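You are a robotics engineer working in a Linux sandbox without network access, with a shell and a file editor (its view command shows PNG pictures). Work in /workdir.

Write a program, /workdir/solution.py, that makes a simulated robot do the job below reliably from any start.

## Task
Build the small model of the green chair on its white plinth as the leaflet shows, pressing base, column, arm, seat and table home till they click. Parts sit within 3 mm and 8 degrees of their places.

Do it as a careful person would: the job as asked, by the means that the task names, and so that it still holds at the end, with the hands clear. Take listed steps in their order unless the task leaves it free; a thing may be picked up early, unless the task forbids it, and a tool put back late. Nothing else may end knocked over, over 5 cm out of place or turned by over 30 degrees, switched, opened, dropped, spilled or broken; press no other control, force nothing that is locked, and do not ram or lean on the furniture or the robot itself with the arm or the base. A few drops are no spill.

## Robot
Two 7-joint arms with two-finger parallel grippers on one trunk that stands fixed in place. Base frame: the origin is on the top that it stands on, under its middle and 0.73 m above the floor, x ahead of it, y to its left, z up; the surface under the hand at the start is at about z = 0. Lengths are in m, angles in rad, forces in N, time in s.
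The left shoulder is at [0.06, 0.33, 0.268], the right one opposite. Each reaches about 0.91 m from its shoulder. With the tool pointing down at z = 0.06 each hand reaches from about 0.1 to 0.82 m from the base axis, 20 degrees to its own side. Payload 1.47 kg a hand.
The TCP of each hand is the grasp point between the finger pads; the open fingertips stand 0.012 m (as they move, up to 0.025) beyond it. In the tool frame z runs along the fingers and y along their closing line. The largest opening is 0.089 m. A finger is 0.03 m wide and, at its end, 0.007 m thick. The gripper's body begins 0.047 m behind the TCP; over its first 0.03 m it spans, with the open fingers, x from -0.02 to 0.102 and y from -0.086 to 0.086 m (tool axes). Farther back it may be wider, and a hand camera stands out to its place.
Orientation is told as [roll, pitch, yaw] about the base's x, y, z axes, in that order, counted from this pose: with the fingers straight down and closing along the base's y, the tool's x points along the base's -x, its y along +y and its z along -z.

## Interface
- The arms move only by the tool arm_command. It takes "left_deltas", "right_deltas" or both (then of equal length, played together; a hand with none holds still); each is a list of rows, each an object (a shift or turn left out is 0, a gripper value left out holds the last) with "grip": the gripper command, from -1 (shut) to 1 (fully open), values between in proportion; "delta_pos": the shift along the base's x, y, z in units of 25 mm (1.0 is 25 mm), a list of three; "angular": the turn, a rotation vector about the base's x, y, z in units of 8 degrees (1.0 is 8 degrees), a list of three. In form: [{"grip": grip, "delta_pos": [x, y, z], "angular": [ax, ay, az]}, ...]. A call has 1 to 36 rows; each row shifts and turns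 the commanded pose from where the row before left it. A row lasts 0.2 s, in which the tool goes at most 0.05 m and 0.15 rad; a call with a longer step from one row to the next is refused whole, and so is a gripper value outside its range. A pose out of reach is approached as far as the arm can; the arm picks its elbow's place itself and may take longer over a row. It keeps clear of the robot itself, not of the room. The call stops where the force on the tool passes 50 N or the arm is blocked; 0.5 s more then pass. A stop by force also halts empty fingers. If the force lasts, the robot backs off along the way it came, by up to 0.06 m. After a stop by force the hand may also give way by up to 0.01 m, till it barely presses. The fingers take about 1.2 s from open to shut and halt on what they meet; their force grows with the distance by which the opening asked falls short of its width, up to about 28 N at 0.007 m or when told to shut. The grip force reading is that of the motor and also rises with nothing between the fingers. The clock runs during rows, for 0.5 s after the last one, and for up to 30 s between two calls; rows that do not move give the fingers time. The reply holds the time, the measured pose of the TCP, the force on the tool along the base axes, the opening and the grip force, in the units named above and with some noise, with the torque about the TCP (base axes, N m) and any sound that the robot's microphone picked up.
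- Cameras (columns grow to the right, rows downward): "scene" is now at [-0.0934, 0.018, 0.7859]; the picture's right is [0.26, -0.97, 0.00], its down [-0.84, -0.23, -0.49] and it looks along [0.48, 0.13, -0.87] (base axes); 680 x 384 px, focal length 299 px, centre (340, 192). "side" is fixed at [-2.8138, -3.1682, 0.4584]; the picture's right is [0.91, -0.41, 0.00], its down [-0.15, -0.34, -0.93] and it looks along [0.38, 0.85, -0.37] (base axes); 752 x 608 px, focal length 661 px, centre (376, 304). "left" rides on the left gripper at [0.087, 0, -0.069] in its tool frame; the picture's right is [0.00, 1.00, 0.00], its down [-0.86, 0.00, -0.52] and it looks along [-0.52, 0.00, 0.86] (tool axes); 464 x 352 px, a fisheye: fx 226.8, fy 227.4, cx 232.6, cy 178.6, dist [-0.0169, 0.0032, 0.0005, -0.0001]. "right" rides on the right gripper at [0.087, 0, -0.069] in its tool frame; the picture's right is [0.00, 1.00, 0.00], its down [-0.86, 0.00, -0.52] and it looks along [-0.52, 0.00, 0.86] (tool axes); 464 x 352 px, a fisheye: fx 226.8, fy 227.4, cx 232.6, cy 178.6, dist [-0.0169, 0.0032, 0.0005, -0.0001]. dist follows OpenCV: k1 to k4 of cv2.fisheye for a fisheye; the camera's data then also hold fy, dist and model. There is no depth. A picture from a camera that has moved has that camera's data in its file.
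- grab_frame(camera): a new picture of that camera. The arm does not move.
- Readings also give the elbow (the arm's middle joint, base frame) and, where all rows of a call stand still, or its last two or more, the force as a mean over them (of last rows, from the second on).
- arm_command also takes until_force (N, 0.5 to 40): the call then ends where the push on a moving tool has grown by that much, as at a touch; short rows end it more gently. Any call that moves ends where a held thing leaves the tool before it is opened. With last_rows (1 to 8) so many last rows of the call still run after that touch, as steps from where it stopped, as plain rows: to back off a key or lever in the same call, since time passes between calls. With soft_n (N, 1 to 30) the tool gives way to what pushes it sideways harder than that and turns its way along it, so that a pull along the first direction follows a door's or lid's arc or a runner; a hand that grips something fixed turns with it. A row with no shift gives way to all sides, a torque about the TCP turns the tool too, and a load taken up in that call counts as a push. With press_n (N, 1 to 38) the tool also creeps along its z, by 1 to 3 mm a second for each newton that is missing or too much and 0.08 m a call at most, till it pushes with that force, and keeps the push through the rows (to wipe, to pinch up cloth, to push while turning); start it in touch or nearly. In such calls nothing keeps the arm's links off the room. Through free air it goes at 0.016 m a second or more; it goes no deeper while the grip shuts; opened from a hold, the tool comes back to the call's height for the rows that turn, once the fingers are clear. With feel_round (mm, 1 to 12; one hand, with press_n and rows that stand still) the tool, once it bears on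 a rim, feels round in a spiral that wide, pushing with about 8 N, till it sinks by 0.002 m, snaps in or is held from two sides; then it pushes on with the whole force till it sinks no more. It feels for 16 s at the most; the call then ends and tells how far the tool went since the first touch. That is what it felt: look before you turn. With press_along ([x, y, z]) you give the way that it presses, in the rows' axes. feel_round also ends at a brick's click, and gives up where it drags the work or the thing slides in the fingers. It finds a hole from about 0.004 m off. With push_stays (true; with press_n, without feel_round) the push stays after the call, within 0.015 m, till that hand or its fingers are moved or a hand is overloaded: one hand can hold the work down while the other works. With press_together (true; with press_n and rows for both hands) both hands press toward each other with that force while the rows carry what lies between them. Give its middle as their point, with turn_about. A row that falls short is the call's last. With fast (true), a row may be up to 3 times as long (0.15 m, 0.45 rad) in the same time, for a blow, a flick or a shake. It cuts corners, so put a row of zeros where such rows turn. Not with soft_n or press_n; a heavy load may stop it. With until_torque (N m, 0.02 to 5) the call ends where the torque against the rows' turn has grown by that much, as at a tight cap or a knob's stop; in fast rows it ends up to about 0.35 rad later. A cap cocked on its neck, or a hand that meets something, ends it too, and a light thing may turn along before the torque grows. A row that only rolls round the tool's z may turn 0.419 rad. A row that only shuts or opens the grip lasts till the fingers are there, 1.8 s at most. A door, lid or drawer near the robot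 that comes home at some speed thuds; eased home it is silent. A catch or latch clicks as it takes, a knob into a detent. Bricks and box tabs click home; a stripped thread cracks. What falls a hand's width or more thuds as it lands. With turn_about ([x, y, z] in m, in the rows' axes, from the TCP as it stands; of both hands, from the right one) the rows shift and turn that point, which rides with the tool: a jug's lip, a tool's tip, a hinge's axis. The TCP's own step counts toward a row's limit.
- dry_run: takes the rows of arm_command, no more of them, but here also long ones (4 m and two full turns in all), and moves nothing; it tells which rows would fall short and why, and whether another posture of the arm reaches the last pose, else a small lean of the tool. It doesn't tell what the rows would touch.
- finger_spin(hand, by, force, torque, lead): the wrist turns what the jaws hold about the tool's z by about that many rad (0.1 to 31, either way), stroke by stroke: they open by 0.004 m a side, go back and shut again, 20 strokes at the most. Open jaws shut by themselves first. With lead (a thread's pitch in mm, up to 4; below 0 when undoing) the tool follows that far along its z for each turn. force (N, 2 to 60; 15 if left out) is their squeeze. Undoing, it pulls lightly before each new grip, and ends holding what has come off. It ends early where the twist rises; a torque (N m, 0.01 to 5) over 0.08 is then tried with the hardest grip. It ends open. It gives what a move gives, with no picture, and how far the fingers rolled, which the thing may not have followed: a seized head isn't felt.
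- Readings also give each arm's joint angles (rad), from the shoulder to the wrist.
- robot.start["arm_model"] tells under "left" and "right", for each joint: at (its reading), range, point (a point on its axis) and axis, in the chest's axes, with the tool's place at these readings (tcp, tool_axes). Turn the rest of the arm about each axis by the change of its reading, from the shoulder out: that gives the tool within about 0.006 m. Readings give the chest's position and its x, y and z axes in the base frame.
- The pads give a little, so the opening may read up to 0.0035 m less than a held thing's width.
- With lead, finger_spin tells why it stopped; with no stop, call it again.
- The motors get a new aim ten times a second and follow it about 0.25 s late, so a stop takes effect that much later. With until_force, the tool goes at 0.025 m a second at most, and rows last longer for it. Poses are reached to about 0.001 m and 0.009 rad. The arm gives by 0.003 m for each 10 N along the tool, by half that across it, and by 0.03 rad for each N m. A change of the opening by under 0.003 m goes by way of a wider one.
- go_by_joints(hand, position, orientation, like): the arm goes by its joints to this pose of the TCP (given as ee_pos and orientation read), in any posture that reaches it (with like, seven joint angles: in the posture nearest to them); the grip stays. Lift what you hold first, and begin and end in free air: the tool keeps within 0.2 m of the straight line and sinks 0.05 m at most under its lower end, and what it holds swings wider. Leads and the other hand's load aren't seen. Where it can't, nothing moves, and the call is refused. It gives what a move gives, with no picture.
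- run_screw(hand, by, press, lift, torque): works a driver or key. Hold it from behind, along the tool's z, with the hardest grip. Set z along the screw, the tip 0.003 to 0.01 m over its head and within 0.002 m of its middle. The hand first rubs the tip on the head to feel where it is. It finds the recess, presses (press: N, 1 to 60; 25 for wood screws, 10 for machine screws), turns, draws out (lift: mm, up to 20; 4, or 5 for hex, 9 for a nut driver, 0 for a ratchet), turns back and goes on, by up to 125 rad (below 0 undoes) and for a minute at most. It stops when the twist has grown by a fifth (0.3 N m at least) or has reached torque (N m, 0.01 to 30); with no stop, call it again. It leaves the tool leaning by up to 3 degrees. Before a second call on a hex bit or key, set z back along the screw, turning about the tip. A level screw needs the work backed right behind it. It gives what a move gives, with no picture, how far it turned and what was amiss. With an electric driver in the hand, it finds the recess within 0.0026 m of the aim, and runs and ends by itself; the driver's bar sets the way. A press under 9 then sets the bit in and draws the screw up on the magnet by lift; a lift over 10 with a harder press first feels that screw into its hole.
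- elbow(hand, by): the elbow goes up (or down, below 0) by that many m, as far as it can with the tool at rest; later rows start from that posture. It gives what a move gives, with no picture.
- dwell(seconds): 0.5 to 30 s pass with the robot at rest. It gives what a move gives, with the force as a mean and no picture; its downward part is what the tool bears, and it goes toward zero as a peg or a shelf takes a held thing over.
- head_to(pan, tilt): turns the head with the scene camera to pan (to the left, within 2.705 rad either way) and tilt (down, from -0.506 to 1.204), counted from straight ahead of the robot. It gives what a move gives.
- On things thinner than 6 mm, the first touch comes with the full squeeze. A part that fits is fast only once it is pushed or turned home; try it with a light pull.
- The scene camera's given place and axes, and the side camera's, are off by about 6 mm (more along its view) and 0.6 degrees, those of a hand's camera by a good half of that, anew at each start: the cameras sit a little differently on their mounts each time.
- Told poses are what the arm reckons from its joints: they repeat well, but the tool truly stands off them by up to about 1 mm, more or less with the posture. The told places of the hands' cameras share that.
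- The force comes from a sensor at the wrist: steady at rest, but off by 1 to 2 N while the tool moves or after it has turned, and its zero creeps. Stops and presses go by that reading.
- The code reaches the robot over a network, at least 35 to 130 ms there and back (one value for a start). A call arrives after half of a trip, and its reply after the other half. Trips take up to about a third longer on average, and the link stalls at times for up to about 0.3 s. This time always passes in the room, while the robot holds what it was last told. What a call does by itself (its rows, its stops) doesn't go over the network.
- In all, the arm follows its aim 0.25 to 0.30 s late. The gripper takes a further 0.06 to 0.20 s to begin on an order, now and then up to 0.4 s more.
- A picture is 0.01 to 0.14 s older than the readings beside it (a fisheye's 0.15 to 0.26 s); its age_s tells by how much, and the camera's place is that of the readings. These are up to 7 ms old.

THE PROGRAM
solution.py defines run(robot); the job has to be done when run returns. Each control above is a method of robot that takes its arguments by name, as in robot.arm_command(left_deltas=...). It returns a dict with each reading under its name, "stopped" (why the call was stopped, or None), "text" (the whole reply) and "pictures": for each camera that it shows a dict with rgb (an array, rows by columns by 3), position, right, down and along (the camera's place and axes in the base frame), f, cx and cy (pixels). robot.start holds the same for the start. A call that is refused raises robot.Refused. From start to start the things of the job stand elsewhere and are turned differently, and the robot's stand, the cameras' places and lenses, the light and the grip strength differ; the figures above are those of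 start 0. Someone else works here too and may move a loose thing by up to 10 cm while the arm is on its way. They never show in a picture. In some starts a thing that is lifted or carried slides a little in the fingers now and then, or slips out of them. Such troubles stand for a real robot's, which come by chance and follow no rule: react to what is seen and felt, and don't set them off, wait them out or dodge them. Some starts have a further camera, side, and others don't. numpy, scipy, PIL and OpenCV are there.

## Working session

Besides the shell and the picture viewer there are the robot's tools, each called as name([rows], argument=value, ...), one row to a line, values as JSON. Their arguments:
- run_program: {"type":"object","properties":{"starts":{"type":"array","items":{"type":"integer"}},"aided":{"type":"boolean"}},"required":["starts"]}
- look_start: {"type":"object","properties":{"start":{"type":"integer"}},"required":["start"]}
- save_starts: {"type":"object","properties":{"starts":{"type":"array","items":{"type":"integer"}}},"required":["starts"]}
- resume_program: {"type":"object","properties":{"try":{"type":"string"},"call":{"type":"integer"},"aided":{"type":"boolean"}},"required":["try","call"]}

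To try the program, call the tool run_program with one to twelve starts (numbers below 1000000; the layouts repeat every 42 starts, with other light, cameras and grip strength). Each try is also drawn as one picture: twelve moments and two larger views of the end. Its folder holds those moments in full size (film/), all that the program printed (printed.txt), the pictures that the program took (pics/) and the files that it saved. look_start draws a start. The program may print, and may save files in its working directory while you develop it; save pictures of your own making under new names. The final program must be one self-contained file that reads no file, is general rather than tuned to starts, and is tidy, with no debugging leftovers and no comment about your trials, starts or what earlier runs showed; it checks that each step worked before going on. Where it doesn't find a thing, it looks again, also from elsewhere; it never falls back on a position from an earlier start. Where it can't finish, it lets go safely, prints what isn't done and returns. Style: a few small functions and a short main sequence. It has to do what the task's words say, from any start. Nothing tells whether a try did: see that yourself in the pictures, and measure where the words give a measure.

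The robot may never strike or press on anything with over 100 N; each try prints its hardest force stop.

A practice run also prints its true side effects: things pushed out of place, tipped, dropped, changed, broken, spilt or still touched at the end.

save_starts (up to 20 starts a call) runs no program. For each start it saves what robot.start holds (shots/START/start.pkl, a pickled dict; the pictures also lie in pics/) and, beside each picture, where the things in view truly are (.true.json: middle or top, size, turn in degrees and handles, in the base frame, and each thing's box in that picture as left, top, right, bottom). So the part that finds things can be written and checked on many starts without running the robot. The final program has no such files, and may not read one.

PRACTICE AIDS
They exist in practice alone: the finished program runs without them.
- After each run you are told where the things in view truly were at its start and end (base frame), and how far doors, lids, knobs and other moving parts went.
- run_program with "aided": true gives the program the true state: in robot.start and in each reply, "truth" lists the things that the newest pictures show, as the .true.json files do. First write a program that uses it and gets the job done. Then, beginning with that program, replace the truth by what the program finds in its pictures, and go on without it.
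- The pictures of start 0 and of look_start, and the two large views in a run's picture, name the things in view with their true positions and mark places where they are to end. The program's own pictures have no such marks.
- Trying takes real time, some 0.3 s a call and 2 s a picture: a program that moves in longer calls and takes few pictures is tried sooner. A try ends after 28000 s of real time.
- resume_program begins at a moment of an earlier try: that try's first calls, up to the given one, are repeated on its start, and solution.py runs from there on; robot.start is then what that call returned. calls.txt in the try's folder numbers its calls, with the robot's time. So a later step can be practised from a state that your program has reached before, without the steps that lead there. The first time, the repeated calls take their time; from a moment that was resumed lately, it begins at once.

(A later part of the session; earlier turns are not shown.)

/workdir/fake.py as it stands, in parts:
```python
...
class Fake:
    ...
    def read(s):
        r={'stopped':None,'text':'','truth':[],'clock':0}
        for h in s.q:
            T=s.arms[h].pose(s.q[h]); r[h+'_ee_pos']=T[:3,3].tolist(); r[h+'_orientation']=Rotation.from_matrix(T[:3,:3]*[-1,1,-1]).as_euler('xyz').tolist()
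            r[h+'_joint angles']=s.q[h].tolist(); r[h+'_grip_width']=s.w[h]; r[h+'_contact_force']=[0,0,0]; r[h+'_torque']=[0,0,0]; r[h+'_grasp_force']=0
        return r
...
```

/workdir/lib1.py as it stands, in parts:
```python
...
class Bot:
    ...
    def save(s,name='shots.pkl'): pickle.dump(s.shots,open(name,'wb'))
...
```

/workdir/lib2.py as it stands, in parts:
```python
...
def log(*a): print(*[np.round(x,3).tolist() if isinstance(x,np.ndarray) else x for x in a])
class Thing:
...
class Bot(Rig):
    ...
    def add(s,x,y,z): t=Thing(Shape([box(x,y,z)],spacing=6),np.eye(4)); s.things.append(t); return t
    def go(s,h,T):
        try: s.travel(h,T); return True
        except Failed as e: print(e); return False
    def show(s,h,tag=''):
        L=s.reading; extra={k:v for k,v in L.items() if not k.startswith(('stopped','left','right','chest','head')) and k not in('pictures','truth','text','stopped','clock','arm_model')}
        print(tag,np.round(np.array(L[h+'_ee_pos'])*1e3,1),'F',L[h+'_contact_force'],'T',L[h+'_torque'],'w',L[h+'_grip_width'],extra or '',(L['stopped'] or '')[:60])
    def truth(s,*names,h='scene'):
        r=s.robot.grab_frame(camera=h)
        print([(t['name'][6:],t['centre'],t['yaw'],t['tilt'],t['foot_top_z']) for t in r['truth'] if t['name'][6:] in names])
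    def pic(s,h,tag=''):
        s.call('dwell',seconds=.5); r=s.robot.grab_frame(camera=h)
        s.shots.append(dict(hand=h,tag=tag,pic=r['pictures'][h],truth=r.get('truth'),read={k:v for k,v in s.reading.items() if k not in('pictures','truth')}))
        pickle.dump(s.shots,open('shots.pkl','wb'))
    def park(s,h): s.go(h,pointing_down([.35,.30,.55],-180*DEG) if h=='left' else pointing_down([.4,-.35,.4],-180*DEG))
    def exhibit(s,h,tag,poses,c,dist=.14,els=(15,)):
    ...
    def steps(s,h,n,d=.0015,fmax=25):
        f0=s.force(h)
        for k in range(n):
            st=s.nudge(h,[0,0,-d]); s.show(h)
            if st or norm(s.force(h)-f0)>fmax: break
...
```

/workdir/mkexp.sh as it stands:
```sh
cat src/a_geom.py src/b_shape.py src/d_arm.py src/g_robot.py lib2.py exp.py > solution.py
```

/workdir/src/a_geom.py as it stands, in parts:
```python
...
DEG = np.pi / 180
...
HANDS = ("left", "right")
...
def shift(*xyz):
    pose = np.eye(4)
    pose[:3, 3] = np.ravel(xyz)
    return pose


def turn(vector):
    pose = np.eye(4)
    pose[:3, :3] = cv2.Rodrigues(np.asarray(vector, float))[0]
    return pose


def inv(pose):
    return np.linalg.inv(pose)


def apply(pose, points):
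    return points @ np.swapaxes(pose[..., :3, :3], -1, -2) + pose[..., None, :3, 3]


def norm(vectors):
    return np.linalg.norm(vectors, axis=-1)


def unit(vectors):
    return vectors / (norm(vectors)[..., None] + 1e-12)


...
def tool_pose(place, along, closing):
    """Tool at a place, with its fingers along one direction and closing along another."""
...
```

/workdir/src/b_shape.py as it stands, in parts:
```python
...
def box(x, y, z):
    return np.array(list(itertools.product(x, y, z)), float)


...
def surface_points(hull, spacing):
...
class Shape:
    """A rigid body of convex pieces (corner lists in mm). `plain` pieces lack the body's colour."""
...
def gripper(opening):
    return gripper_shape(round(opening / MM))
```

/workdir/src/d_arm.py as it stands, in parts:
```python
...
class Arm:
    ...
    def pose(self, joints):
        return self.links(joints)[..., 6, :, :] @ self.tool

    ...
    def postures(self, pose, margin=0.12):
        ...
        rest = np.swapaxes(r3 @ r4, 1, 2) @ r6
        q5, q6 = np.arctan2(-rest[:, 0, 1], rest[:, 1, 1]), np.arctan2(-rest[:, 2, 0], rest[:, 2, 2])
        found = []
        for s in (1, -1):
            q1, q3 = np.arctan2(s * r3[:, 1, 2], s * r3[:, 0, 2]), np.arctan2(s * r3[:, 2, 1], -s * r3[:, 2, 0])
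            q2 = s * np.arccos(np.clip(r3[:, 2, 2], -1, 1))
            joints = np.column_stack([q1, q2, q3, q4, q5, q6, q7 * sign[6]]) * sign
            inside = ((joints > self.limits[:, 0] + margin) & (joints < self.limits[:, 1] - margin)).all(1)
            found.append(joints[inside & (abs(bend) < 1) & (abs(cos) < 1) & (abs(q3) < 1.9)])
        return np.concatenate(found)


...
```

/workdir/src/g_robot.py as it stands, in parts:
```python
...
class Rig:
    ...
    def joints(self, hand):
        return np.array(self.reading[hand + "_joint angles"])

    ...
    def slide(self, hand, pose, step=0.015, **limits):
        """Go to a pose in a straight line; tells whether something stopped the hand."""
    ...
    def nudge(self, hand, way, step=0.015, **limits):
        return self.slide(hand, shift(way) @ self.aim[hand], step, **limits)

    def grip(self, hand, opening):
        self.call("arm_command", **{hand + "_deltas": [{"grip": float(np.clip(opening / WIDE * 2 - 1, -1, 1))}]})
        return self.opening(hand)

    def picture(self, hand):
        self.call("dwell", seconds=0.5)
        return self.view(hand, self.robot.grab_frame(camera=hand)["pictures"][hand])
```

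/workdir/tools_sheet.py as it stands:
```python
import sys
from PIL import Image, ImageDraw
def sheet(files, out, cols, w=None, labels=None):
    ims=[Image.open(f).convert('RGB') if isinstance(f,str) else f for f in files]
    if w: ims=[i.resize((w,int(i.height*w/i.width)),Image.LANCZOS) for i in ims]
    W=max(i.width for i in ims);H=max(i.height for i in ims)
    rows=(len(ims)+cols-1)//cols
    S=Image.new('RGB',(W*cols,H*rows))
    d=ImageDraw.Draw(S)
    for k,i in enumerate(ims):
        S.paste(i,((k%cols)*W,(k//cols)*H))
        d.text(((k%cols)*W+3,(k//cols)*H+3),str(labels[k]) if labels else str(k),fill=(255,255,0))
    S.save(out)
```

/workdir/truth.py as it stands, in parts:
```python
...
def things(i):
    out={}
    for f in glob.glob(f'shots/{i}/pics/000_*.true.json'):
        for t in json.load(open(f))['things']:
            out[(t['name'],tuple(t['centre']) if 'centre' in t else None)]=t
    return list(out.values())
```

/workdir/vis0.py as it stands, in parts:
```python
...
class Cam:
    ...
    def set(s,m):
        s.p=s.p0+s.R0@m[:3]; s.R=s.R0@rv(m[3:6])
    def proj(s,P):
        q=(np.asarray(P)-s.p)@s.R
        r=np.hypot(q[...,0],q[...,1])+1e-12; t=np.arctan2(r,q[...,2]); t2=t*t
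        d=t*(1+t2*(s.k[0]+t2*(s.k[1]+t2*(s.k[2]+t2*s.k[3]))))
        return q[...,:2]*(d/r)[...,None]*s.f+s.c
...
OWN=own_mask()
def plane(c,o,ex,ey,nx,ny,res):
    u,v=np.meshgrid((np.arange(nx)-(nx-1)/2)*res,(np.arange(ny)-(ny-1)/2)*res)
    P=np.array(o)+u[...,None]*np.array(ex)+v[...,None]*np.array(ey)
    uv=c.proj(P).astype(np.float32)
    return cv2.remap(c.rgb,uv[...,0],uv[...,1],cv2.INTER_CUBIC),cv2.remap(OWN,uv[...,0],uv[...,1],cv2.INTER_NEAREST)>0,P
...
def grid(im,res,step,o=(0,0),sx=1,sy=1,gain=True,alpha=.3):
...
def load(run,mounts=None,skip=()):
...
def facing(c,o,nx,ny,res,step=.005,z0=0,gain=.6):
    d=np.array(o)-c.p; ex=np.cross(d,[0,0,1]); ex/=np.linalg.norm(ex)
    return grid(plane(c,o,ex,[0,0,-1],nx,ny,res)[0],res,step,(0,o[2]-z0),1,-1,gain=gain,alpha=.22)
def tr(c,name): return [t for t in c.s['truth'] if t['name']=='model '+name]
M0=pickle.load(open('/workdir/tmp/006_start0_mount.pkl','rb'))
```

resume_program(try="014_start0", call=211, aided=true)

```text
start 0: the program ran to its end; ended at 301 s after 45 calls; force stops 0; side effects: model arm is still touched; picture: runs/017_start0/film.png
truly, at the start (base frame, m): model castor middle [0.177, 0.325, 0.011], turned -102.0 degrees; model castor middle [0.279, 0.225, 0.011], turned 33.0 degrees; model castor middle [0.163, -0.056, 0.011], turned -21.0 degrees; model castor middle [0.239, 0.105, 0.024], turned 111.0 degrees; model castor middle [0.157, 0.253, 0.011], turned -165.0 degrees; model tablet middle [0.276, -0.086, 0.03], turned -90.0 degrees; model bottle middle [0.224, 0.179, 0.035], turned -9.0 degrees; model sign middle [0.228, -0.086, 0.027], turned -90.0 degrees; model star base middle [0.439, -0.164, 0.022], turned -93.0 degrees; model column middle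 [0.34, 0.443, 0.051], turned -91.0 degrees; model swing arm middle [0.128, 0.104, 0.043], turned -117.0 degrees; model seat middle [0.445, 0.361, 0.077], turned -91.0 degrees; model table middle [0.272, -0.216, 0.027], turned -90.0 degrees; leaflet middle [0.635, 0.104, 0.133], turned -90.0 degrees; model parts board middle [0.377, 0.372, 0.014], turned -91.0 degrees; castor strip middle [0.239, 0.104, 0.007], turned -90.0 degrees
truly, at the end (base frame, m): model castor middle [0.433, 0.028, 0.027], turned -169.0 degrees; model castor middle [0.489, 0.104, 0.027], turned -114.0 degrees; model castor middle [0.434, 0.18, 0.027], turned 117.0 degrees; model castor middle [0.344, 0.057, 0.027], turned 126.0 degrees; model tablet middle [0.276, -0.086, 0.03], turned -90.0 degrees; model bottle middle [0.224, 0.179, 0.035], turned -9.0 degrees; model sign middle [0.31, 0.104, 0.031], turned -90.0 degrees; model star base middle [0.417, 0.104, 0.054], turned -90.0 degrees; model column middle [0.409, 0.104, 0.089], turned 1.0 degrees; model swing arm middle [0.369, 0.133, 0.193], turned -90.0 degrees; model seat middle [0.445, 0.361, 0.077], turned -91.0 degrees; model table middle [0.272, -0.215, 0.027], turned -90.0 degrees; castor strip middle [0.239, 0.104, 0.007], turned -90.0 degrees; leaflet middle [0.635, 0.104, 0.133], turned -90.0 degrees; model parts board middle [0.377, 0.372, 0.014], turned -91.0 degrees; model table rest middle [0.274, -0.169, 0.014], turned -90.0 degrees
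 [419.  104.3 137.5] F [-0.2, 0.0, 0.4] T [-0.01, -0.01, 0.02] w 0.0072 {'heard': 'snap'} stopped in row 1 (left hand): the force on the tool changed 
[('column', [0.409, 0.104, 0.089], 1.0, 0, [0.049, 0.128])]
[ 0.43837115 -0.89879405  0.        ]
 [138.6  87.2  25.2] F [0.0, 0.5, 0.3] T [-0.05, -0.01, 0.01] w 0.0248  
 [138.4  86.9  25.2] F [-0.3, 0.3, 0.0] T [-0.06, -0.06, 0.01] w 0.0068  
[('swing arm', [0.128, 0.104, 0.123], -117.0, 3, [0.076, 0.17])]
the left arm finds no free way
[('swing arm', [0.369, 0.133, 0.193], -90.0, 3, [0.146, 0.24])]
 [386.3 122.1 174.9] F [-0.4, 0.1, 0.0] T [-0.03, -0.06, 0.01] w 0.0068
```

```bash
cd /workdir; python - <<'E'
import numpy as np
for l in open('runs/017_start0/swings.txt'):
    h,a,g,q,t,r,x=eval(l); print(h[0],g,'d %.2f err %.3f'%(abs(np.subtract(a,g)).max(),abs(np.subtract(q,g)).max()),t,(q,x) if x else '')
E
```

```text
l [-0.387, -0.357, 0.301, 1.39, 0.12, 2.09, -0.044] d 0.74 err 0.019 1.9 
r [0.415, -0.191, 0.255, 2.171, -0.025, 1.164, 1.242] d 1.29 err 0.026 2.3 
r [0.846, 0.049, 0.54, 2.381, -0.038, 0.719, 2.531] d 1.29 err 0.163 2.2 ([0.684, 0.056, 0.703, 2.379, -0.052, 0.721, 2.541], 'clock: 255.4\nleft_ee_pos: [0.3498, 0.3004, 0.55]\nleft_orientation: [0.0, -0.004, 3.142]\nleft_contact_force: [-0.1, 0.1, -0.4]\nleft_torque: [-0.02, -0.02, -0.01]\nleft_grip_width: 0.0248\nleft_grasp_force: 0.0\nleft_joint angles: [-0.368, -0.351, 0.291, 1.386, 0.115, 2.093, -0.037]\nleft_elbow: [0.0149, ')
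r [0.653, -0.133, 0.186, 2.02, 0.026, 1.253, 0.829] d 1.70 err 0.053 2.8 ([0.6, -0.136, 0.236, 2.019, 0.03, 1.255, 0.826], 'clock: 267.4\nleft_ee_pos: [0.3499, 0.3004, 0.5501]\nleft_orientation: [0.0, -0.004, 3.142]\nleft_contact_force: [-0.1, -0.2, 0.1]\nleft_torque: [0.03, -0.01, 0.0]\nleft_grip_width: 0.0248\nleft_grasp_force: 0.0\nleft_joint angles: [-0.368, -0.351, 0.291, 1.386, 0.113, 2.093, -0.037]\nleft_elbow: [0.0149, 0')
l [-0.313, -0.303, 0.358, 2.516, -0.052, 1.457, 0.358] d 1.13 err 0.010 2.3 
l [-0.591, -0.662, 0.627, 2.789, 1.736, 1.785, 0.916] d 1.78 err 0.010 2.8 
r [0.832, -0.17, 0.006, 2.059, 0.001, 1.252, 1.484] d 0.66 err 0.022 1.6 
r [0.718, -0.227, 0.124, 2.114, 0.029, 1.253, 2.4] d 0.92 err 0.004 2.1 
l [-0.492, -0.529, 0.572, 2.516, 1.277, 1.379, 0.683] d 0.46 err 0.050 1.9 ([-0.442, -0.513, 0.534, 2.515, 1.262, 1.353, 0.689], 'clock: 284.1\nleft_ee_pos: [0.39, 0.0936, 0.2843]\nleft_orientation: [0.541, -0.819, -2.232]\nleft_contact_force: [-1.4, 0.3, 0.4]\nleft_torque: [0.0, -0.12, 0.16]\nleft_grip_width: 0.0889\nleft_grasp_force: 0.0\nleft_joint angles: [-0.442, -0.513, 0.534, 2.515, 1.262, 1.353, 0.689]\nleft_elbow: [-0.023, 0.')
l [-0.406, -0.393, 0.523, 2.239, 0.82, 0.981, 0.449] d 0.44 err 0.019 1.4 
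l [-0.232, -0.12, 0.427, 1.685, -0.095, 0.183, -0.021] d 0.90 err 0.011 1.8 
l [-0.064, 0.153, 0.335, 1.128, -1.005, -0.609, -0.494] d 0.92 err 0.018 1.8 
l [0.115, 0.425, 0.233, 0.577, -1.925, -1.411, -0.96] d 0.91 err 0.024 1.8 
l [-0.001, 0.236, 0.235, 0.762, -1.412, -0.539, -0.722] d 0.88 err 0.010 1.7 
l [-0.13, 0.038, 0.257, 0.972, -0.901, 0.338, -0.496] d 0.88 err 0.060 1.8 ([-0.075, 0.037, 0.197, 0.976, -0.894, 0.332, -0.499], 'clock: 294.4\nleft_ee_pos: [0.5912, 0.2767, 0.9386]\nleft_orientation: [-1.918, 0.286, 1.621]\nleft_contact_force: [6.1, -0.5, -2.8]\nleft_torque: [0.03, -0.7, 0.16]\nleft_grip_width: 0.0889\nleft_grasp_force: 0.1\nleft_joint angles: [-0.075, 0.037, 0.197, 0.976, -0.894, 0.332, -0.499]\nleft_elbow: [0.1231,')
l [-0.231, -0.16, 0.249, 1.183, -0.387, 1.211, -0.271] d 0.88 err 0.020 1.9 
l [-0.387, -0.357, 0.301, 1.39, 0.12, 2.09, -0.044] d 0.88 err 0.024 1.8 
r [0.87, 0.338, 0.087, 1.761, -0.033, 1.044, 1.614] d 0.78 err 0.018 1.8 
```

```bash
cd /workdir; cat > tmp/k.py <<'E'
import sys; sys.path.insert(0,'.')
from vis0 import *
C=load('016_start0',M0)
print([(c.hand,c.tag) for c in C])
ims=[Image.fromarray(c.rgb) for c in C]
sheet([ims[i] for i in (1,2,3,4,5,6)],'tmp/s.png',3)
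E
python tmp/k.py
```

```text
[('right', 'arm pre'), ('right', 'arm held'), ('left', 'arm 25'), ('left', 'arm 25'), ('left', 'arm 25'), ('right', 'arm own'), ('right', 'arm over')]
```

View /workdir/tmp/s.png

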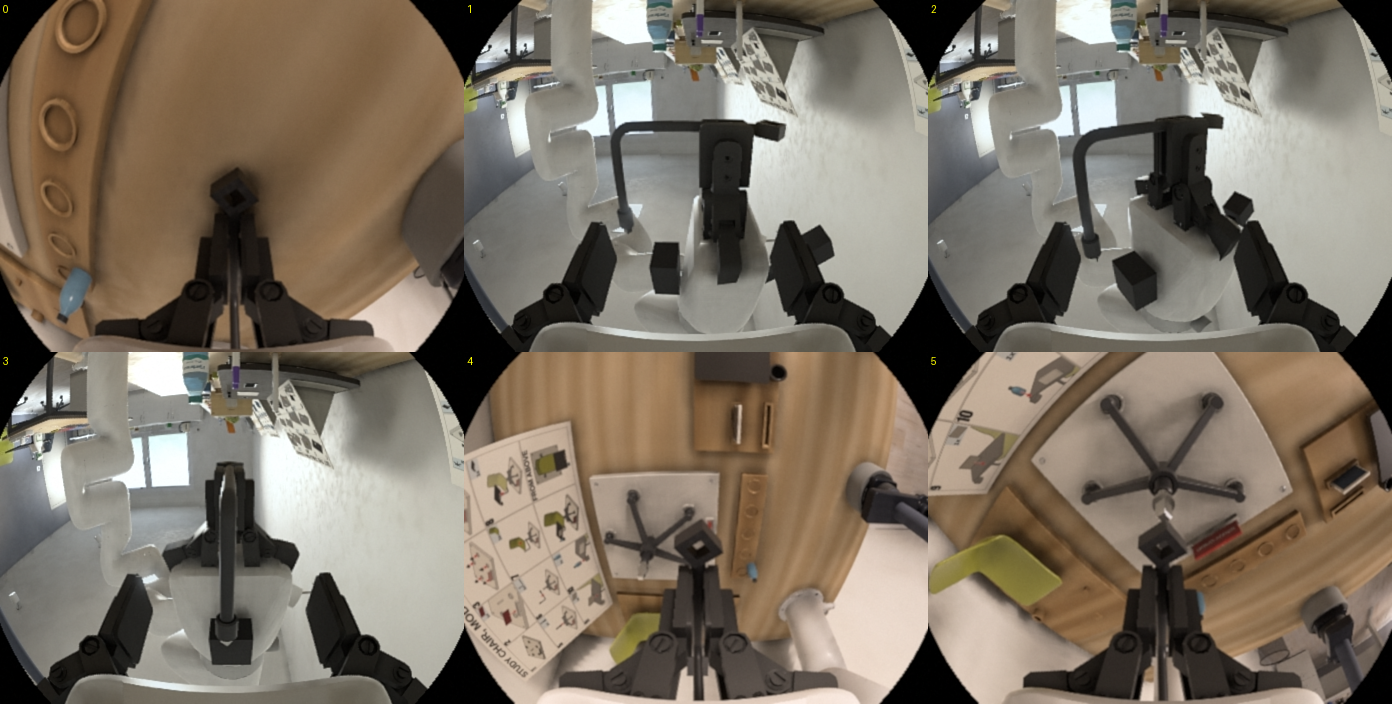

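```bash
cd /workdir; cat > tmp/k.py <<'E'
import sys; sys.path.insert(0,'.')
from vis0 import *
C=load('016_start0',M0)
a=grid(plane(C[2],[.33,.0,.305],[-1,0,0],[0,0,-1],900,750,.00014)[0],.00014,.005,(.05,.045),1,-1,gain=.6,alpha=.2)
b=facing(C[4],[.33,.05,.335],300,400,.0001,z0=.26)
c=facing(C[3],[.29,.03,.335],300,350,.0001,z0=.26)
S=Image.new('RGB',(1200,750)); S.paste(a,(0,0)); S.paste(b,(900,0)); S.paste(c,(900,400)); S.save('tmp/s1.png')
print([tr(c,'swing arm') for c in C[2:3]])
E
python tmp/k.py
```

```text
[[{'name': 'model swing arm', 'centre': [0.33, -0.001, 0.303], 'size': [0.074, 0.094, 0.089], 'yaw': -53.0, 'tilt': 2, 'foot_top_z': [0.256, 0.35]}]]
```

View /workdir/tmp/s1.png

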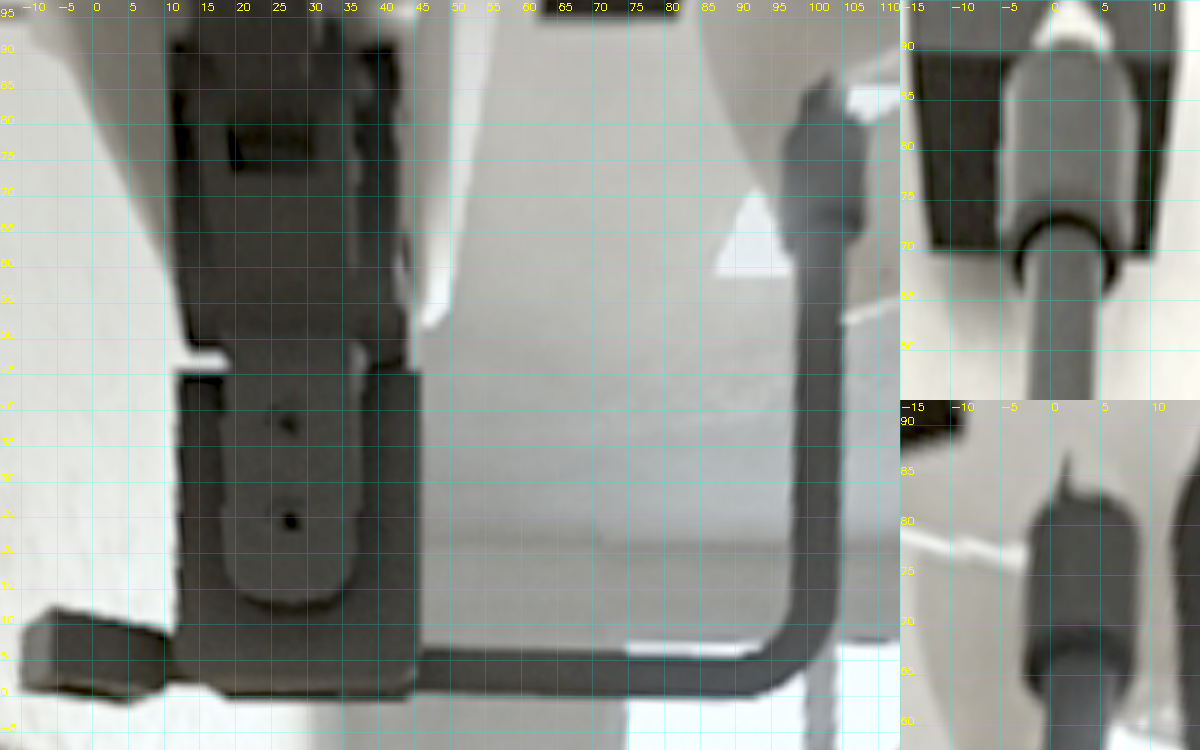

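```bash
cd /workdir; cat > tmp/k.py <<'E'
import sys; sys.path.insert(0,'.')
from vis0 import *
C=load('006_start0')
ims=[]
for i in (42,43,45):
    ims.append(grid(plane(C[i],[.49,.361,.135],[0,-1,0],[-1,0,0],460,300,.0003)[0],.0003,.01,(.361,.49),-1,-1,gain=.8))
for i in (41,44,45):
    ims.append(grid(plane(C[i],[.445,.361,.035],[0,-1,0],[-1,0,0],460,540,.0003)[0],.0003,.01,(.361,.445),-1,-1,gain=.8))
sheet(ims,'tmp/s1.png',3); print([C[i].p.round(3) for i in range(40,46)])
E
python tmp/k.py
```

```text
[array([0.298, 0.438, 0.265]), array([0.409, 0.374, 0.302]), array([0.411, 0.368, 0.302]), array([0.547, 0.318, 0.291]), array([0.408, 0.224, 0.291]), array([0.407, 0.302, 0.3  ])]
```

View /workdir/tmp/s1.png

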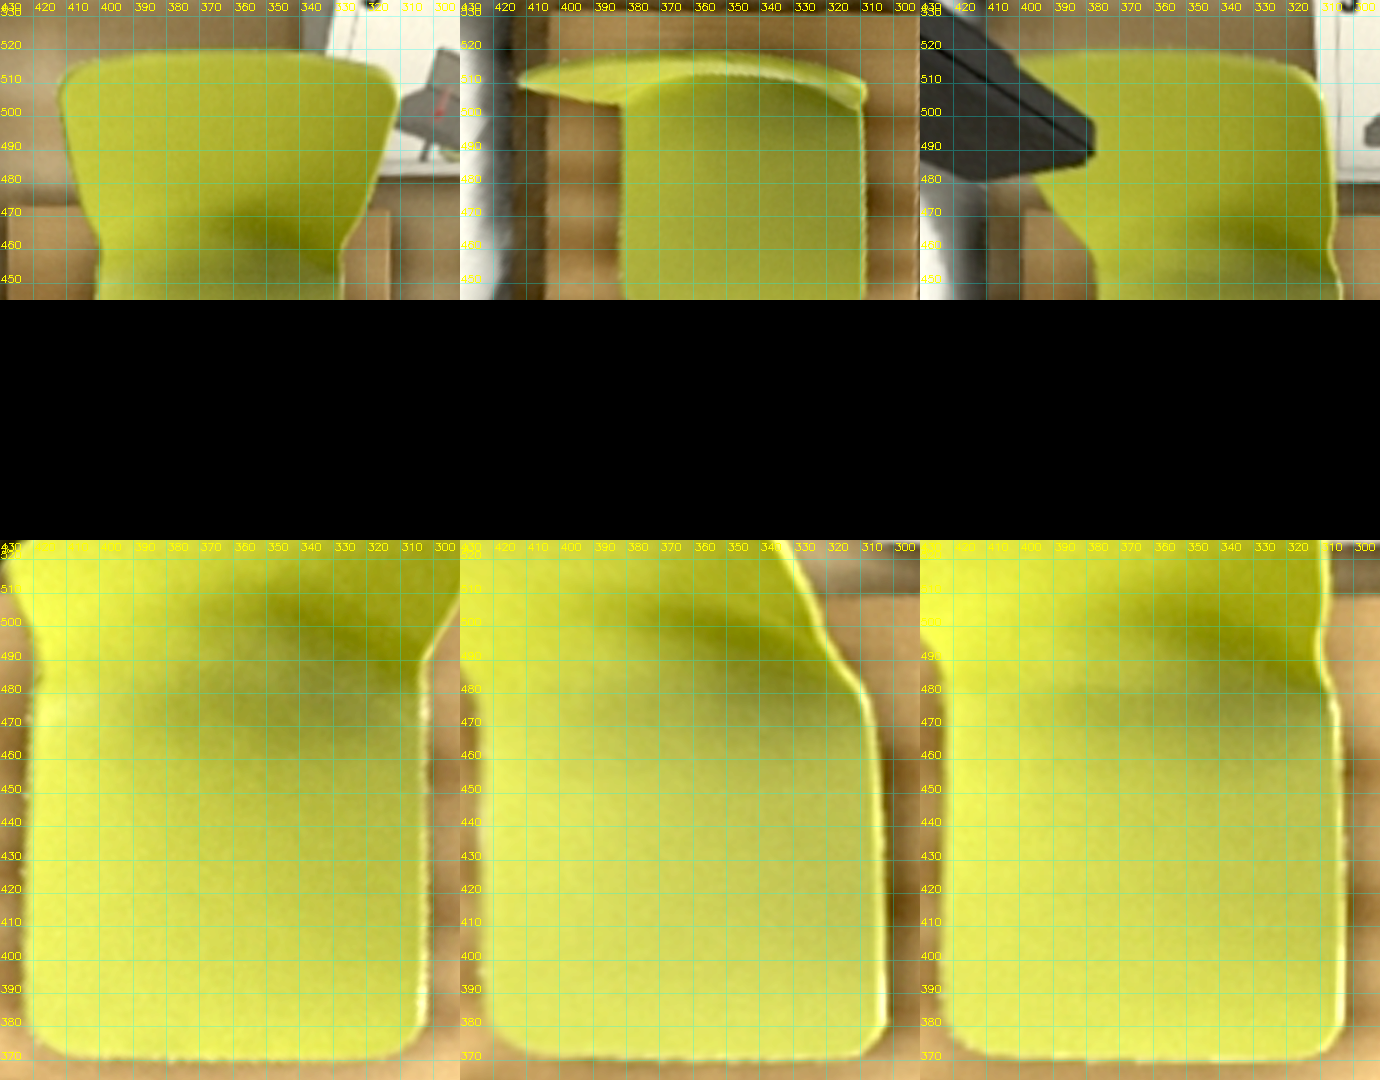

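```bash
cd /workdir; python - <<'E'
s=open('src/d_arm.py').read()
s=s.replace("(abs(cos) < 1) & (abs(q3) < 1.9)])","(abs(cos) < 1) & (abs(q3) < 1.9) & (joints[:, 5] > 0.15)])")
open('src/d_arm.py','w').write(s)
E
python - <<'E'
import pickle,numpy as np
m=pickle.load(open('/workdir/shots/0/start.pkl','rb'))['arm_model']['left']; print(m['range'])
E
cat > exp.py <<'E'
def run(robot):
    b=Bot(robot); h='right'
    R=shift(.410,.104,.15)
    b.slide(h,shift(0,0,-.018)@R@turn(np.array([.6,.8,0])*2*DEG)@inv(R)@b.aim[h]); b.truth('swing arm')
    b.steps(h,12,.002,10); b.truth('swing arm')
    b.grip(h,.02); b.truth('swing arm'); b.nudge(h,[0,0,.12]); b.pic(h,'arm set')
    s=[b.add((370,490),(304,418),(0,42)), b.add((500,521),(302,420),(0,137))]
    b.add((330,500),(20,190),(0,76)); b.add((403,417),(97,111),(0,129)); b.add((320,340),(154,174),(0,205))
    b.park(h); h='left'
    z=-np.array([np.sin(10*DEG),0,np.cos(10*DEG)]); P=shift(.445,.361,.077)@turn(-1*DEG*Z)
    G=P@tool_pose(np.array([.071,0,.059])+z*.004,z,-X)
    b.grip(h,.03); b.go(h,shift(-z*.06)@G); b.slide(h,G,until_force=4); b.show(h); b.pic(h,'seat pre')
    b.grip(h,0); b.show(h); b.truth('seat'); b.pic(h,'seat held'); b.nudge(h,[0,0,.04]); b.show(h); b.nudge(h,[-.03,-.03,.2]); b.truth('seat')
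    for t in s: b.things.remove(t)
    rel=inv(P)@G; c=np.array([.33,.08,.38])
    t=Thing(Shape([box((-76,50),(-59,59),(-60,-35)),box((40,76),(-59,59),(-50,60))],spacing=8),P); b.things.append(t); b.loads[h]=(t,rel)
    b.exhibit(h,'seat',[shift(c)@turn(Z*a*DEG)@rel for a in (-45,0,45,90,135,180)],c,dist=.19,els=(10,40))
    b.truth('seat')
E
sh mkexp.sh; python fake.py "{'left':[-0.387, -0.357, 0.301, 1.39, 0.12, 2.09, -0.044],'right':[0.87, 0.338, 0.087, 1.761, -0.033, 1.044, 1.614]}" 2>&1 | tail -8
```

```text
[[-3.05433, 3.05433], [-2.02458, 2.05949], [-3.05433, 3.05433], [-0.05236, 3.15905], [-3.05433, 3.05433], [-1.65806, 3.10669], [-3.05433, 3.05433]]
[]
[]
 [515.3 359.4 132. ] F [0, 0, 0] T [0, 0, 0] w 0.03  
 [515.3 359.4 132. ] F [0, 0, 0] T [0, 0, 0] w 0.008  
[]
 [515.3 359.1 172. ] F [0, 0, 0] T [0, 0, 0] w 0.008  
[]
[]
```

resume_program(try="016_start0", call=256, aided=true)

```text
start 0: the program ran to its end; ended at 417 s after 87 calls; force stops 0; side effects: model seat is still touched; picture: runs/018_start0/film.png
truly, at the start (base frame, m): model castor middle [0.177, 0.325, 0.011], turned -102.0 degrees; model castor middle [0.279, 0.225, 0.011], turned 33.0 degrees; model castor middle [0.163, -0.056, 0.011], turned -21.0 degrees; model castor middle [0.239, 0.105, 0.024], turned 111.0 degrees; model castor middle [0.157, 0.253, 0.011], turned -165.0 degrees; model tablet middle [0.276, -0.086, 0.03], turned -90.0 degrees; model bottle middle [0.224, 0.179, 0.035], turned -9.0 degrees; model sign middle [0.228, -0.086, 0.027], turned -90.0 degrees; model star base middle [0.439, -0.164, 0.022], turned -93.0 degrees; model column middle [0.34, 0.443, 0.051], turned -91.0 degrees; model swing arm middle [0.128, 0.104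, 0.043], turned -117.0 degrees; model seat middle [0.445, 0.361, 0.077], turned -91.0 degrees; model table middle [0.272, -0.216, 0.027], turned -90.0 degrees; leaflet middle [0.635, 0.104, 0.133], turned -90.0 degrees; model parts board middle [0.377, 0.372, 0.014], turned -91.0 degrees; castor strip middle [0.239, 0.104, 0.007], turned -90.0 degrees
truly, at the end (base frame, m): model castor middle [0.433, 0.028, 0.027], turned -169.0 degrees; model castor middle [0.345, 0.151, 0.027], turned -22.0 degrees; model castor middle [0.489, 0.104, 0.027], turned -114.0 degrees; model castor middle [0.434, 0.18, 0.027], turned 117.0 degrees; model tablet middle [0.276, -0.086, 0.03], turned -90.0 degrees; model bottle middle [0.224, 0.179, 0.035], turned -9.0 degrees; model sign middle [0.31, 0.104, 0.031], turned -90.0 degrees; model star base middle [0.417, 0.104, 0.054], turned -90.0 degrees; model column middle [0.409, 0.104, 0.089], turned 1.0 degrees; model swing arm middle [0.37, 0.133, 0.155], turned -90.0 degrees; model seat middle [0.335, 0.077, 0.372], turned -135.0 degrees; model table middle [0.272, -0.215, 0.027], turned -90.0 degrees; lamp post middle [0.434, -0.401, 0.097], turned -90.0 degrees; board marker middle [0.342, -0.339, 0.071], turned -90.0 degrees; board marker middle [0.342, -0.399, 0.071], turned -90.0 degrees; small bottle middle [0.254, -0.376, 0.083], turned -90.0 degrees
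truly, parts that move: display table bottle holder slides from 0 (shut) to 86 (open) mm: 0 at the start, 0 to 0 on the way, 0 at the end
 0.1] T [-0.1, -0.06, 0.01] w 0.0068 {'hardest press of base, trunk or arm so far': '42 N', 'stops so far': 1} 
 [387.2 121.4 154. ] F [-0.5, 0.4, 0.0] T [-0.07, -0.07, 0.0] w 0.0068 {'hardest press of base, trunk or arm so far': '42 N', 'stops so far': 1} 
 [386.9 121.5 152.4] F [-0.7, 0.3, 1.1] T [-0.08, -0.04, 0.0] w 0.0068 {'hardest press of base, trunk or arm so far': '42 N', 'stops so far': 1} 
 [386.8 121.7 152. ] F [-1.7, -0.4, 3.2] T [-0.12, -0.1, -0.02] w 0.0068 {'hardest press of base, trunk or arm so far': '42 N', 'stops so far': 1} 
 [386.6 121.8 151.6] F [-2.9, -2.2, 6.7] T [-0.19, -0.13, -0.07] w 0.0068 {'hardest press of base, trunk or arm so far': '42 N', 'stops so far': 1} 
 [386.7 121.1 146.4] F [-2.5, -0.3, -0.8] T [-0.03, 0.08, -0.04] w 0.0068 {'hardest press of base, trunk or arm so far': '42 N', 'stops so far': 1} 
 [386.8 121.9 145.8] F [-3.4, -0.9, 1.3] T [-0.11, 0.04, -0.08] w 0.0068 {'hardest press of base, trunk or arm so far': '42 N', 'stops so far': 1} 
 [386.6 121.8 143.4] F [-3.0, -1.0, 1.1] T [-0.1, 0.05, -0.06] w 0.0068 {'hardest press of base, trunk or arm so far': '42 N', 'stops so far': 1} 
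 [386.7 121.5 141.3] F [-2.5, -1.1, 1.4] T [-0.03, 0.07, -0.05] w 0.0068 {'hardest press of base, trunk or arm so far': '42 N', 'stops so far': 1} 
 [386.6 121.7 139.3] F [-3.2, -1.1, 1.4] T [-0.07, 0.04, -0.06] w 0.0068 {'hardest press of base, trunk or arm so far': '42 N', 'stops so far': 1} 
 [386.7 121.8 137.9] F [-3.5, -1.3, 2.3] T [-0.11, 0.01, -0.07] w 0.0068 {'hardest press of base, trunk or arm so far': '42 N', 'stops so far': 1} 
 [386.3 121.5 136.8] F [-5.0, -3.7, 4.6] T [-0.17, -0.01, -0.14] w 0.0068 {'heard': 'snap', 'hardest press of base, trunk or arm so far': '42 N', 'stops so far': 1} 
[('swing arm', [0.371, 0.133, 0.156], -90.0, 0, [0.111, 0.201])]
[('swing arm', [0.37, 0.133, 0.155], -90.0, 0, [0.11, 0.2])]
 [515.4 359.5 132. ] F [0.0, 0.3, 0.3] T [-0.04, -0.01, 0.01] w 0.0299 {'hardest press of base, trunk or arm so far': '42 N', 'stops so far': 1} 
 [514.6 359.7 133.5] F [-2.2, 0.0, 4.5] T [-0.01, 0.61, 0.01] w 0.0072 {'hardest press of base, trunk or arm so far': '42 N', 'stops so far': 1} 
[('seat', [0.445, 0.361, 0.077], -91.0, 1, [0.017, 0.138])]
 [515.1 359.5 171.7] F [-0.4, 0.2, -0.9] T [-0.03, -0.09, 0.0] w 0.005 {'hardest press of base, trunk or arm so far': '42 N', 'stops so far': 1} 
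[('seat', [0.421, 0.332, 0.309], -91.0, 7, [0.241, 0.378])]
[('seat', [0.335, 0.077, 0.372], -135.0, 7, [0.303, 0.441])]
```

```bash
cd /workdir; sed -i "s/k.startswith(('stopped','left'/k.startswith(('hardest','stops','stopped','left'/" lib2.py; tail -1 runs/018_start0/calls.txt; cat > tmp/k.py <<'E'
import sys; sys.path.insert(0,'.')
from vis0 import *
C=load('018_start0',M0)
print([(i,c.hand[0],c.tag) for i,c in enumerate(C)])
ims=[Image.fromarray(c.rgb) for c in C]
sheet([im.rotate(180) if c.tag[-1]=='0' else im for im,c in zip(ims,C)],'tmp/s.png',4,w=400)
E
python tmp/k.py
```

```text
343 416.7 s grab_frame
[(0, 'r', 'arm set'), (1, 'l', 'seat pre'), (2, 'l', 'seat held'), (3, 'r', 'seat 10'), (4, 'r', 'seat 10'), (5, 'r', 'seat 10'), (6, 'r', 'seat 10'), (7, 'r', 'seat 10'), (8, 'r', 'seat 10'), (9, 'r', 'seat 40'), (10, 'r', 'seat 40'), (11, 'r', 'seat 40'), (12, 'r', 'seat 40'), (13, 'r', 'seat 40'), (14, 'r', 'seat 40'), (15, 'l', 'seat own')]
```

View /workdir/tmp/s.png

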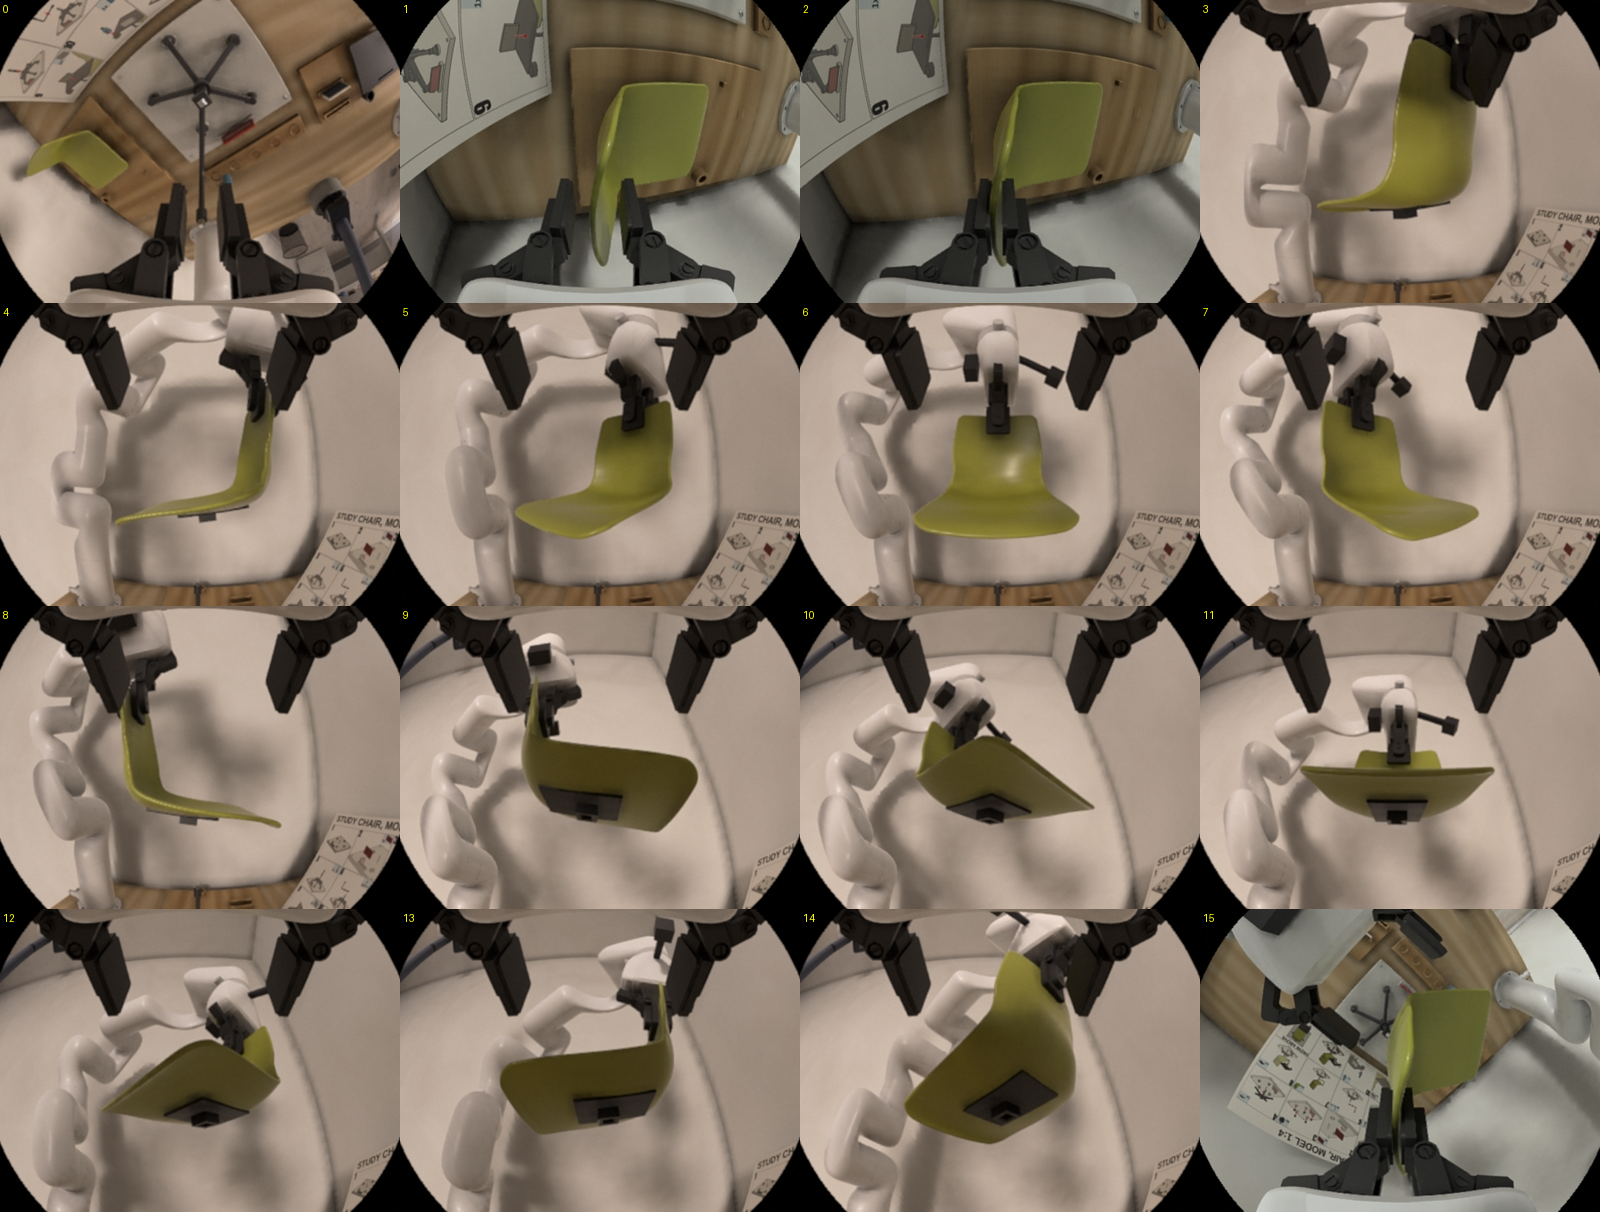

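```bash
cd /workdir
cat > tmp/k.py <<'E'
import sys; sys.path.insert(0,'.')
from vis0 import *; from truth import things
np.set_printoptions(precision=2,suppress=True,linewidth=200)
rows={k:[] for k in('body','wood','plinth','green','table','finger')}
lf=[]
for i in range(42):
    st=pickle.load(open(f'shots/{i}/start.pkl','rb')); T={t['name']:t for t in things(i)}
    if 'leaflet' in T: lf.append((T['leaflet']['centre'][0],T['leaflet']['yaw']))
    for h in('left','right'):
        c=Cam(st['pictures'][h]); im=c.rgb.astype(float)
        body=np.median(im[335:350,150:310].reshape(-1,3),0); rows['body'].append(body)
        def at(P):
            uv=c.proj(np.array(P)); u,v=uv.round().astype(int)
            return np.median(im[v-3:v+4,u-3:u+4].reshape(-1,3),0)/body*body[1] if 5<u<459 and 5<v<345 and OWN[v,u] else None
        n=im/body*body[1]; m=(OWN>0)&(n[...,0]>1.12*n[...,1])&(n[...,2]<.85*n[...,1])
        if m.sum()>1000: rows['wood'].append(np.median(n[m],0))
        for k,nm,off in(('green','model seat',-.04),('table','model table',.008)):
            if nm in T and T[nm]['tilt']<10:
                x=at(np.array(T[nm]['centre'])+[0,0,off])
                if x is not None: rows[k].append(x)
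        if i not in(25,2,3,6,13,22,34,37,30,31,41,9):
            x=at([.44,.13,.016])
            if x is not None: rows['plinth'].append(x)
for k,v in rows.items():
    if not v: continue
    v=np.array(v); f=np.c_[np.log(v[:,0]/v[:,1]),np.log(v[:,2]/v[:,1]),v[:,1]]
    print(k,len(v),*np.percentile(f,[0,10,50,90,100],axis=0).T)
print(set(lf))
E
python tmp/k.py
```

```text
body 84 [-0.05 -0.01  0.03  0.08  0.22] [-0.21 -0.1  -0.04  0.01  0.05] [ 65.  108.3 140.5 164.  204. ]
wood 84 [0.13 0.15 0.17 0.18 0.2 ] [-0.36 -0.33 -0.29 -0.26 -0.22] [ 37.   66.   82.   99.7 119. ]
plinth 60 [-0.04 -0.02  0.    0.01  0.02] [-1.02 -0.57 -0.04 -0.02  0.  ] [ 57.   94.9 132.5 158.  200. ]
green 29 [-0.05 -0.03 -0.02 -0.01 -0.01] [-1.14 -0.89 -0.71 -0.61 -0.47] [ 60.   74.2  93.  108.2 126. ]
table 27 [-0.    0.01  0.03  0.06  0.07] [-0.09 -0.06 -0.02  0.02  0.03] [36.  38.4 60.  84.2 92. ]
{(0.635, -90.0), (0.634, -90.0), (0.633, -90.0)}
```

```bash
cd /workdir; cat > src/c_view.py <<'E'
# ---------------------------------------------------------------- pictures

CAMERA = tool_pose((0.0866, 0, -0.069), (-0.5175, 0, 0.8557), (-0.8557, 0, -0.5175))
PIXEL = 1 / 227


def ramp(values, zero, one):
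    return np.clip((values - zero) / (one - zero), 0, 1)


def tones(rgb):
    """How well colours (white balanced, the bench's brightness being 1) match each named tone."""
    light = np.log(rgb + 0.08)
    red, blue = light[..., 0] - light[..., 1], light[..., 2] - light[..., 1]
    match = {"green": ramp(-blue - 1.9 * red, 0.15, 0.45), "red": ramp(red + 0.5 * blue, 0.15, 0.4),
             "blue": ramp(blue - red, 0.08, 0.28)}
    rest = 1 - np.maximum.reduce(list(match.values()))
    match["dark"] = rest * ramp(light[..., 1] + 3.6 * np.clip(red, 0.03, 0.3), 0.55, -0.15)
    match["white"] = rest * ramp(red, 0.13, 0.07) * ramp(light[..., 1], -0.1, 0.3)
    match["wood"] = (rest - match["dark"]) * ramp(red - blue, 0.2, 0.34)
    return match


def sample(image, pixels):
    flat = np.resize(pixels.astype(np.float32), (pixels.size // 2000 + 1, 1000, 2))
    values = cv2.remap(image, flat, None, cv2.INTER_LINEAR).reshape((-1,) + image.shape[2:])
    return values[:pixels.size // 2].reshape(pixels.shape[:-1] + image.shape[2:])


class View:
    """A picture of a hand's fisheye camera, white balanced on the gripper's own body."""

    def __init__(self, picture, mount):
        self.told = tool_pose(picture["position"], picture["along"], picture["down"])
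        self.pose = self.told @ mount
        self.focal, self.centre = np.array([picture["f"], picture["fy"]]), np.array([picture["cx"], picture["cy"]])
        self.bend = [*picture["dist"][::-1], 1]
        self.grey = cv2.cvtColor(picture["rgb"], cv2.COLOR_RGB2GRAY)
        self.clear = cv2.circle(np.zeros(self.grey.shape, np.float32), self.centre.astype(int), 228, 1, -1)
        rgb = cv2.GaussianBlur(picture["rgb"].astype(np.float32), (0, 0), 0.6)
        rgb /= 0.6 * np.median(rgb[-16:-2, 150:310], axis=(0, 1))
        wood = (self.clear > 0) & (abs(rgb[..., 0] / (rgb[..., 1] + 0.01) - 1.22) < 0.1)
        self.rgb = rgb / np.percentile(rgb[wood, 1], 60) if wood.mean() > 0.05 else rgb

    @property
    def eye(self):
        return self.pose[:3, 3]

    def project(self, points):
        local = (points - self.eye) @ self.pose[:3, :3]
        radius = np.hypot(local[..., 0], local[..., 1]) + 1e-12
        angle = np.arctan2(radius, local[..., 2])
        scale = angle * np.polyval(self.bend, np.minimum(angle, 1.5) ** 2) / radius
        return local[..., :2] * scale[..., None] * self.focal + self.centre

    def rays(self, pixels):
        """Directions in the camera's own frame."""
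        flat = (pixels - self.centre) / self.focal
        angle = norm(flat)
        for _ in range(4):
            angle = norm(flat) / np.polyval(self.bend, angle ** 2)
        return np.concatenate([unit(flat) * np.sin(angle)[..., None], np.cos(angle)[..., None]], -1)


E
cat > off.py <<'E'
import pickle, numpy as np, cv2, sys, time
from PIL import Image
from tools_sheet import sheet
for f in ('a_geom','b_shape','c_view'): exec(open(f'/workdir/src/{f}.py').read())
np.set_printoptions(precision=2,suppress=True,linewidth=200)
M0={h:shift(m[:3])@turn(m[3:6]) for h,m in pickle.load(open('/workdir/tmp/006_start0_mount.pkl','rb')).items()}
def rpose(r,h):
    T=shift(r[h+'_ee_pos']); T[:3,:3]=Rotation.from_euler('xyz',r[h+'_orientation']).as_matrix()*[-1,1,-1]; return T
def load(run):
    V=[]
    for s in pickle.load(open(f'/workdir/runs/{run}_start0/shots.pkl','rb')):
        v=View(s['pic'],M0[s['hand']]); v.s=s; v.raw=s['pic']['rgb']; V.append(v)
        for h in HANDS:
            if h+'_ee_pos' not in s.get('read',{}): continue
            for hull in gripper(s['read'][h+'_grip_width']).hulls[:-1 if h==s['hand'] else None][:7 if h==s['hand'] else None]:
                uv=v.project(apply(rpose(s['read'],h),surface_points(hull,.01)))
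                cv2.fillConvexPoly(v.clear,cv2.convexHull(uv.round().astype(np.int32)),0)
    return V
E
cat > tmp/k.py <<'E'
import sys; sys.path.insert(0,'.')
from off import *
V=load('006'); V=[V[i] for i in (22,33,46)]+load('018')[:1]
for i,h in((3,'right'),(15,'left')):
    p=pickle.load(open(f'shots/{i}/start.pkl','rb'))['pictures'][h]; v=View(p,np.eye(4)); v.raw=p['rgb']; V.append(v)
col=dict(green=(0,255,0),red=(255,0,0),blue=(0,128,255),dark=(160,0,200),white=(255,255,255),wood=(200,160,90))
ims=[]
for v in V:
    t=tones(v.rgb); m=sum(t[k][...,None]*np.array(c) for k,c in col.items())*(.4+.6*v.clear[...,None])
    ims+=[Image.fromarray(v.raw),Image.fromarray(m.clip(0,255).astype(np.uint8))]
sheet(ims,'tmp/s.png',4,w=420)
E
python tmp/k.py
```

```text
(no output)
```

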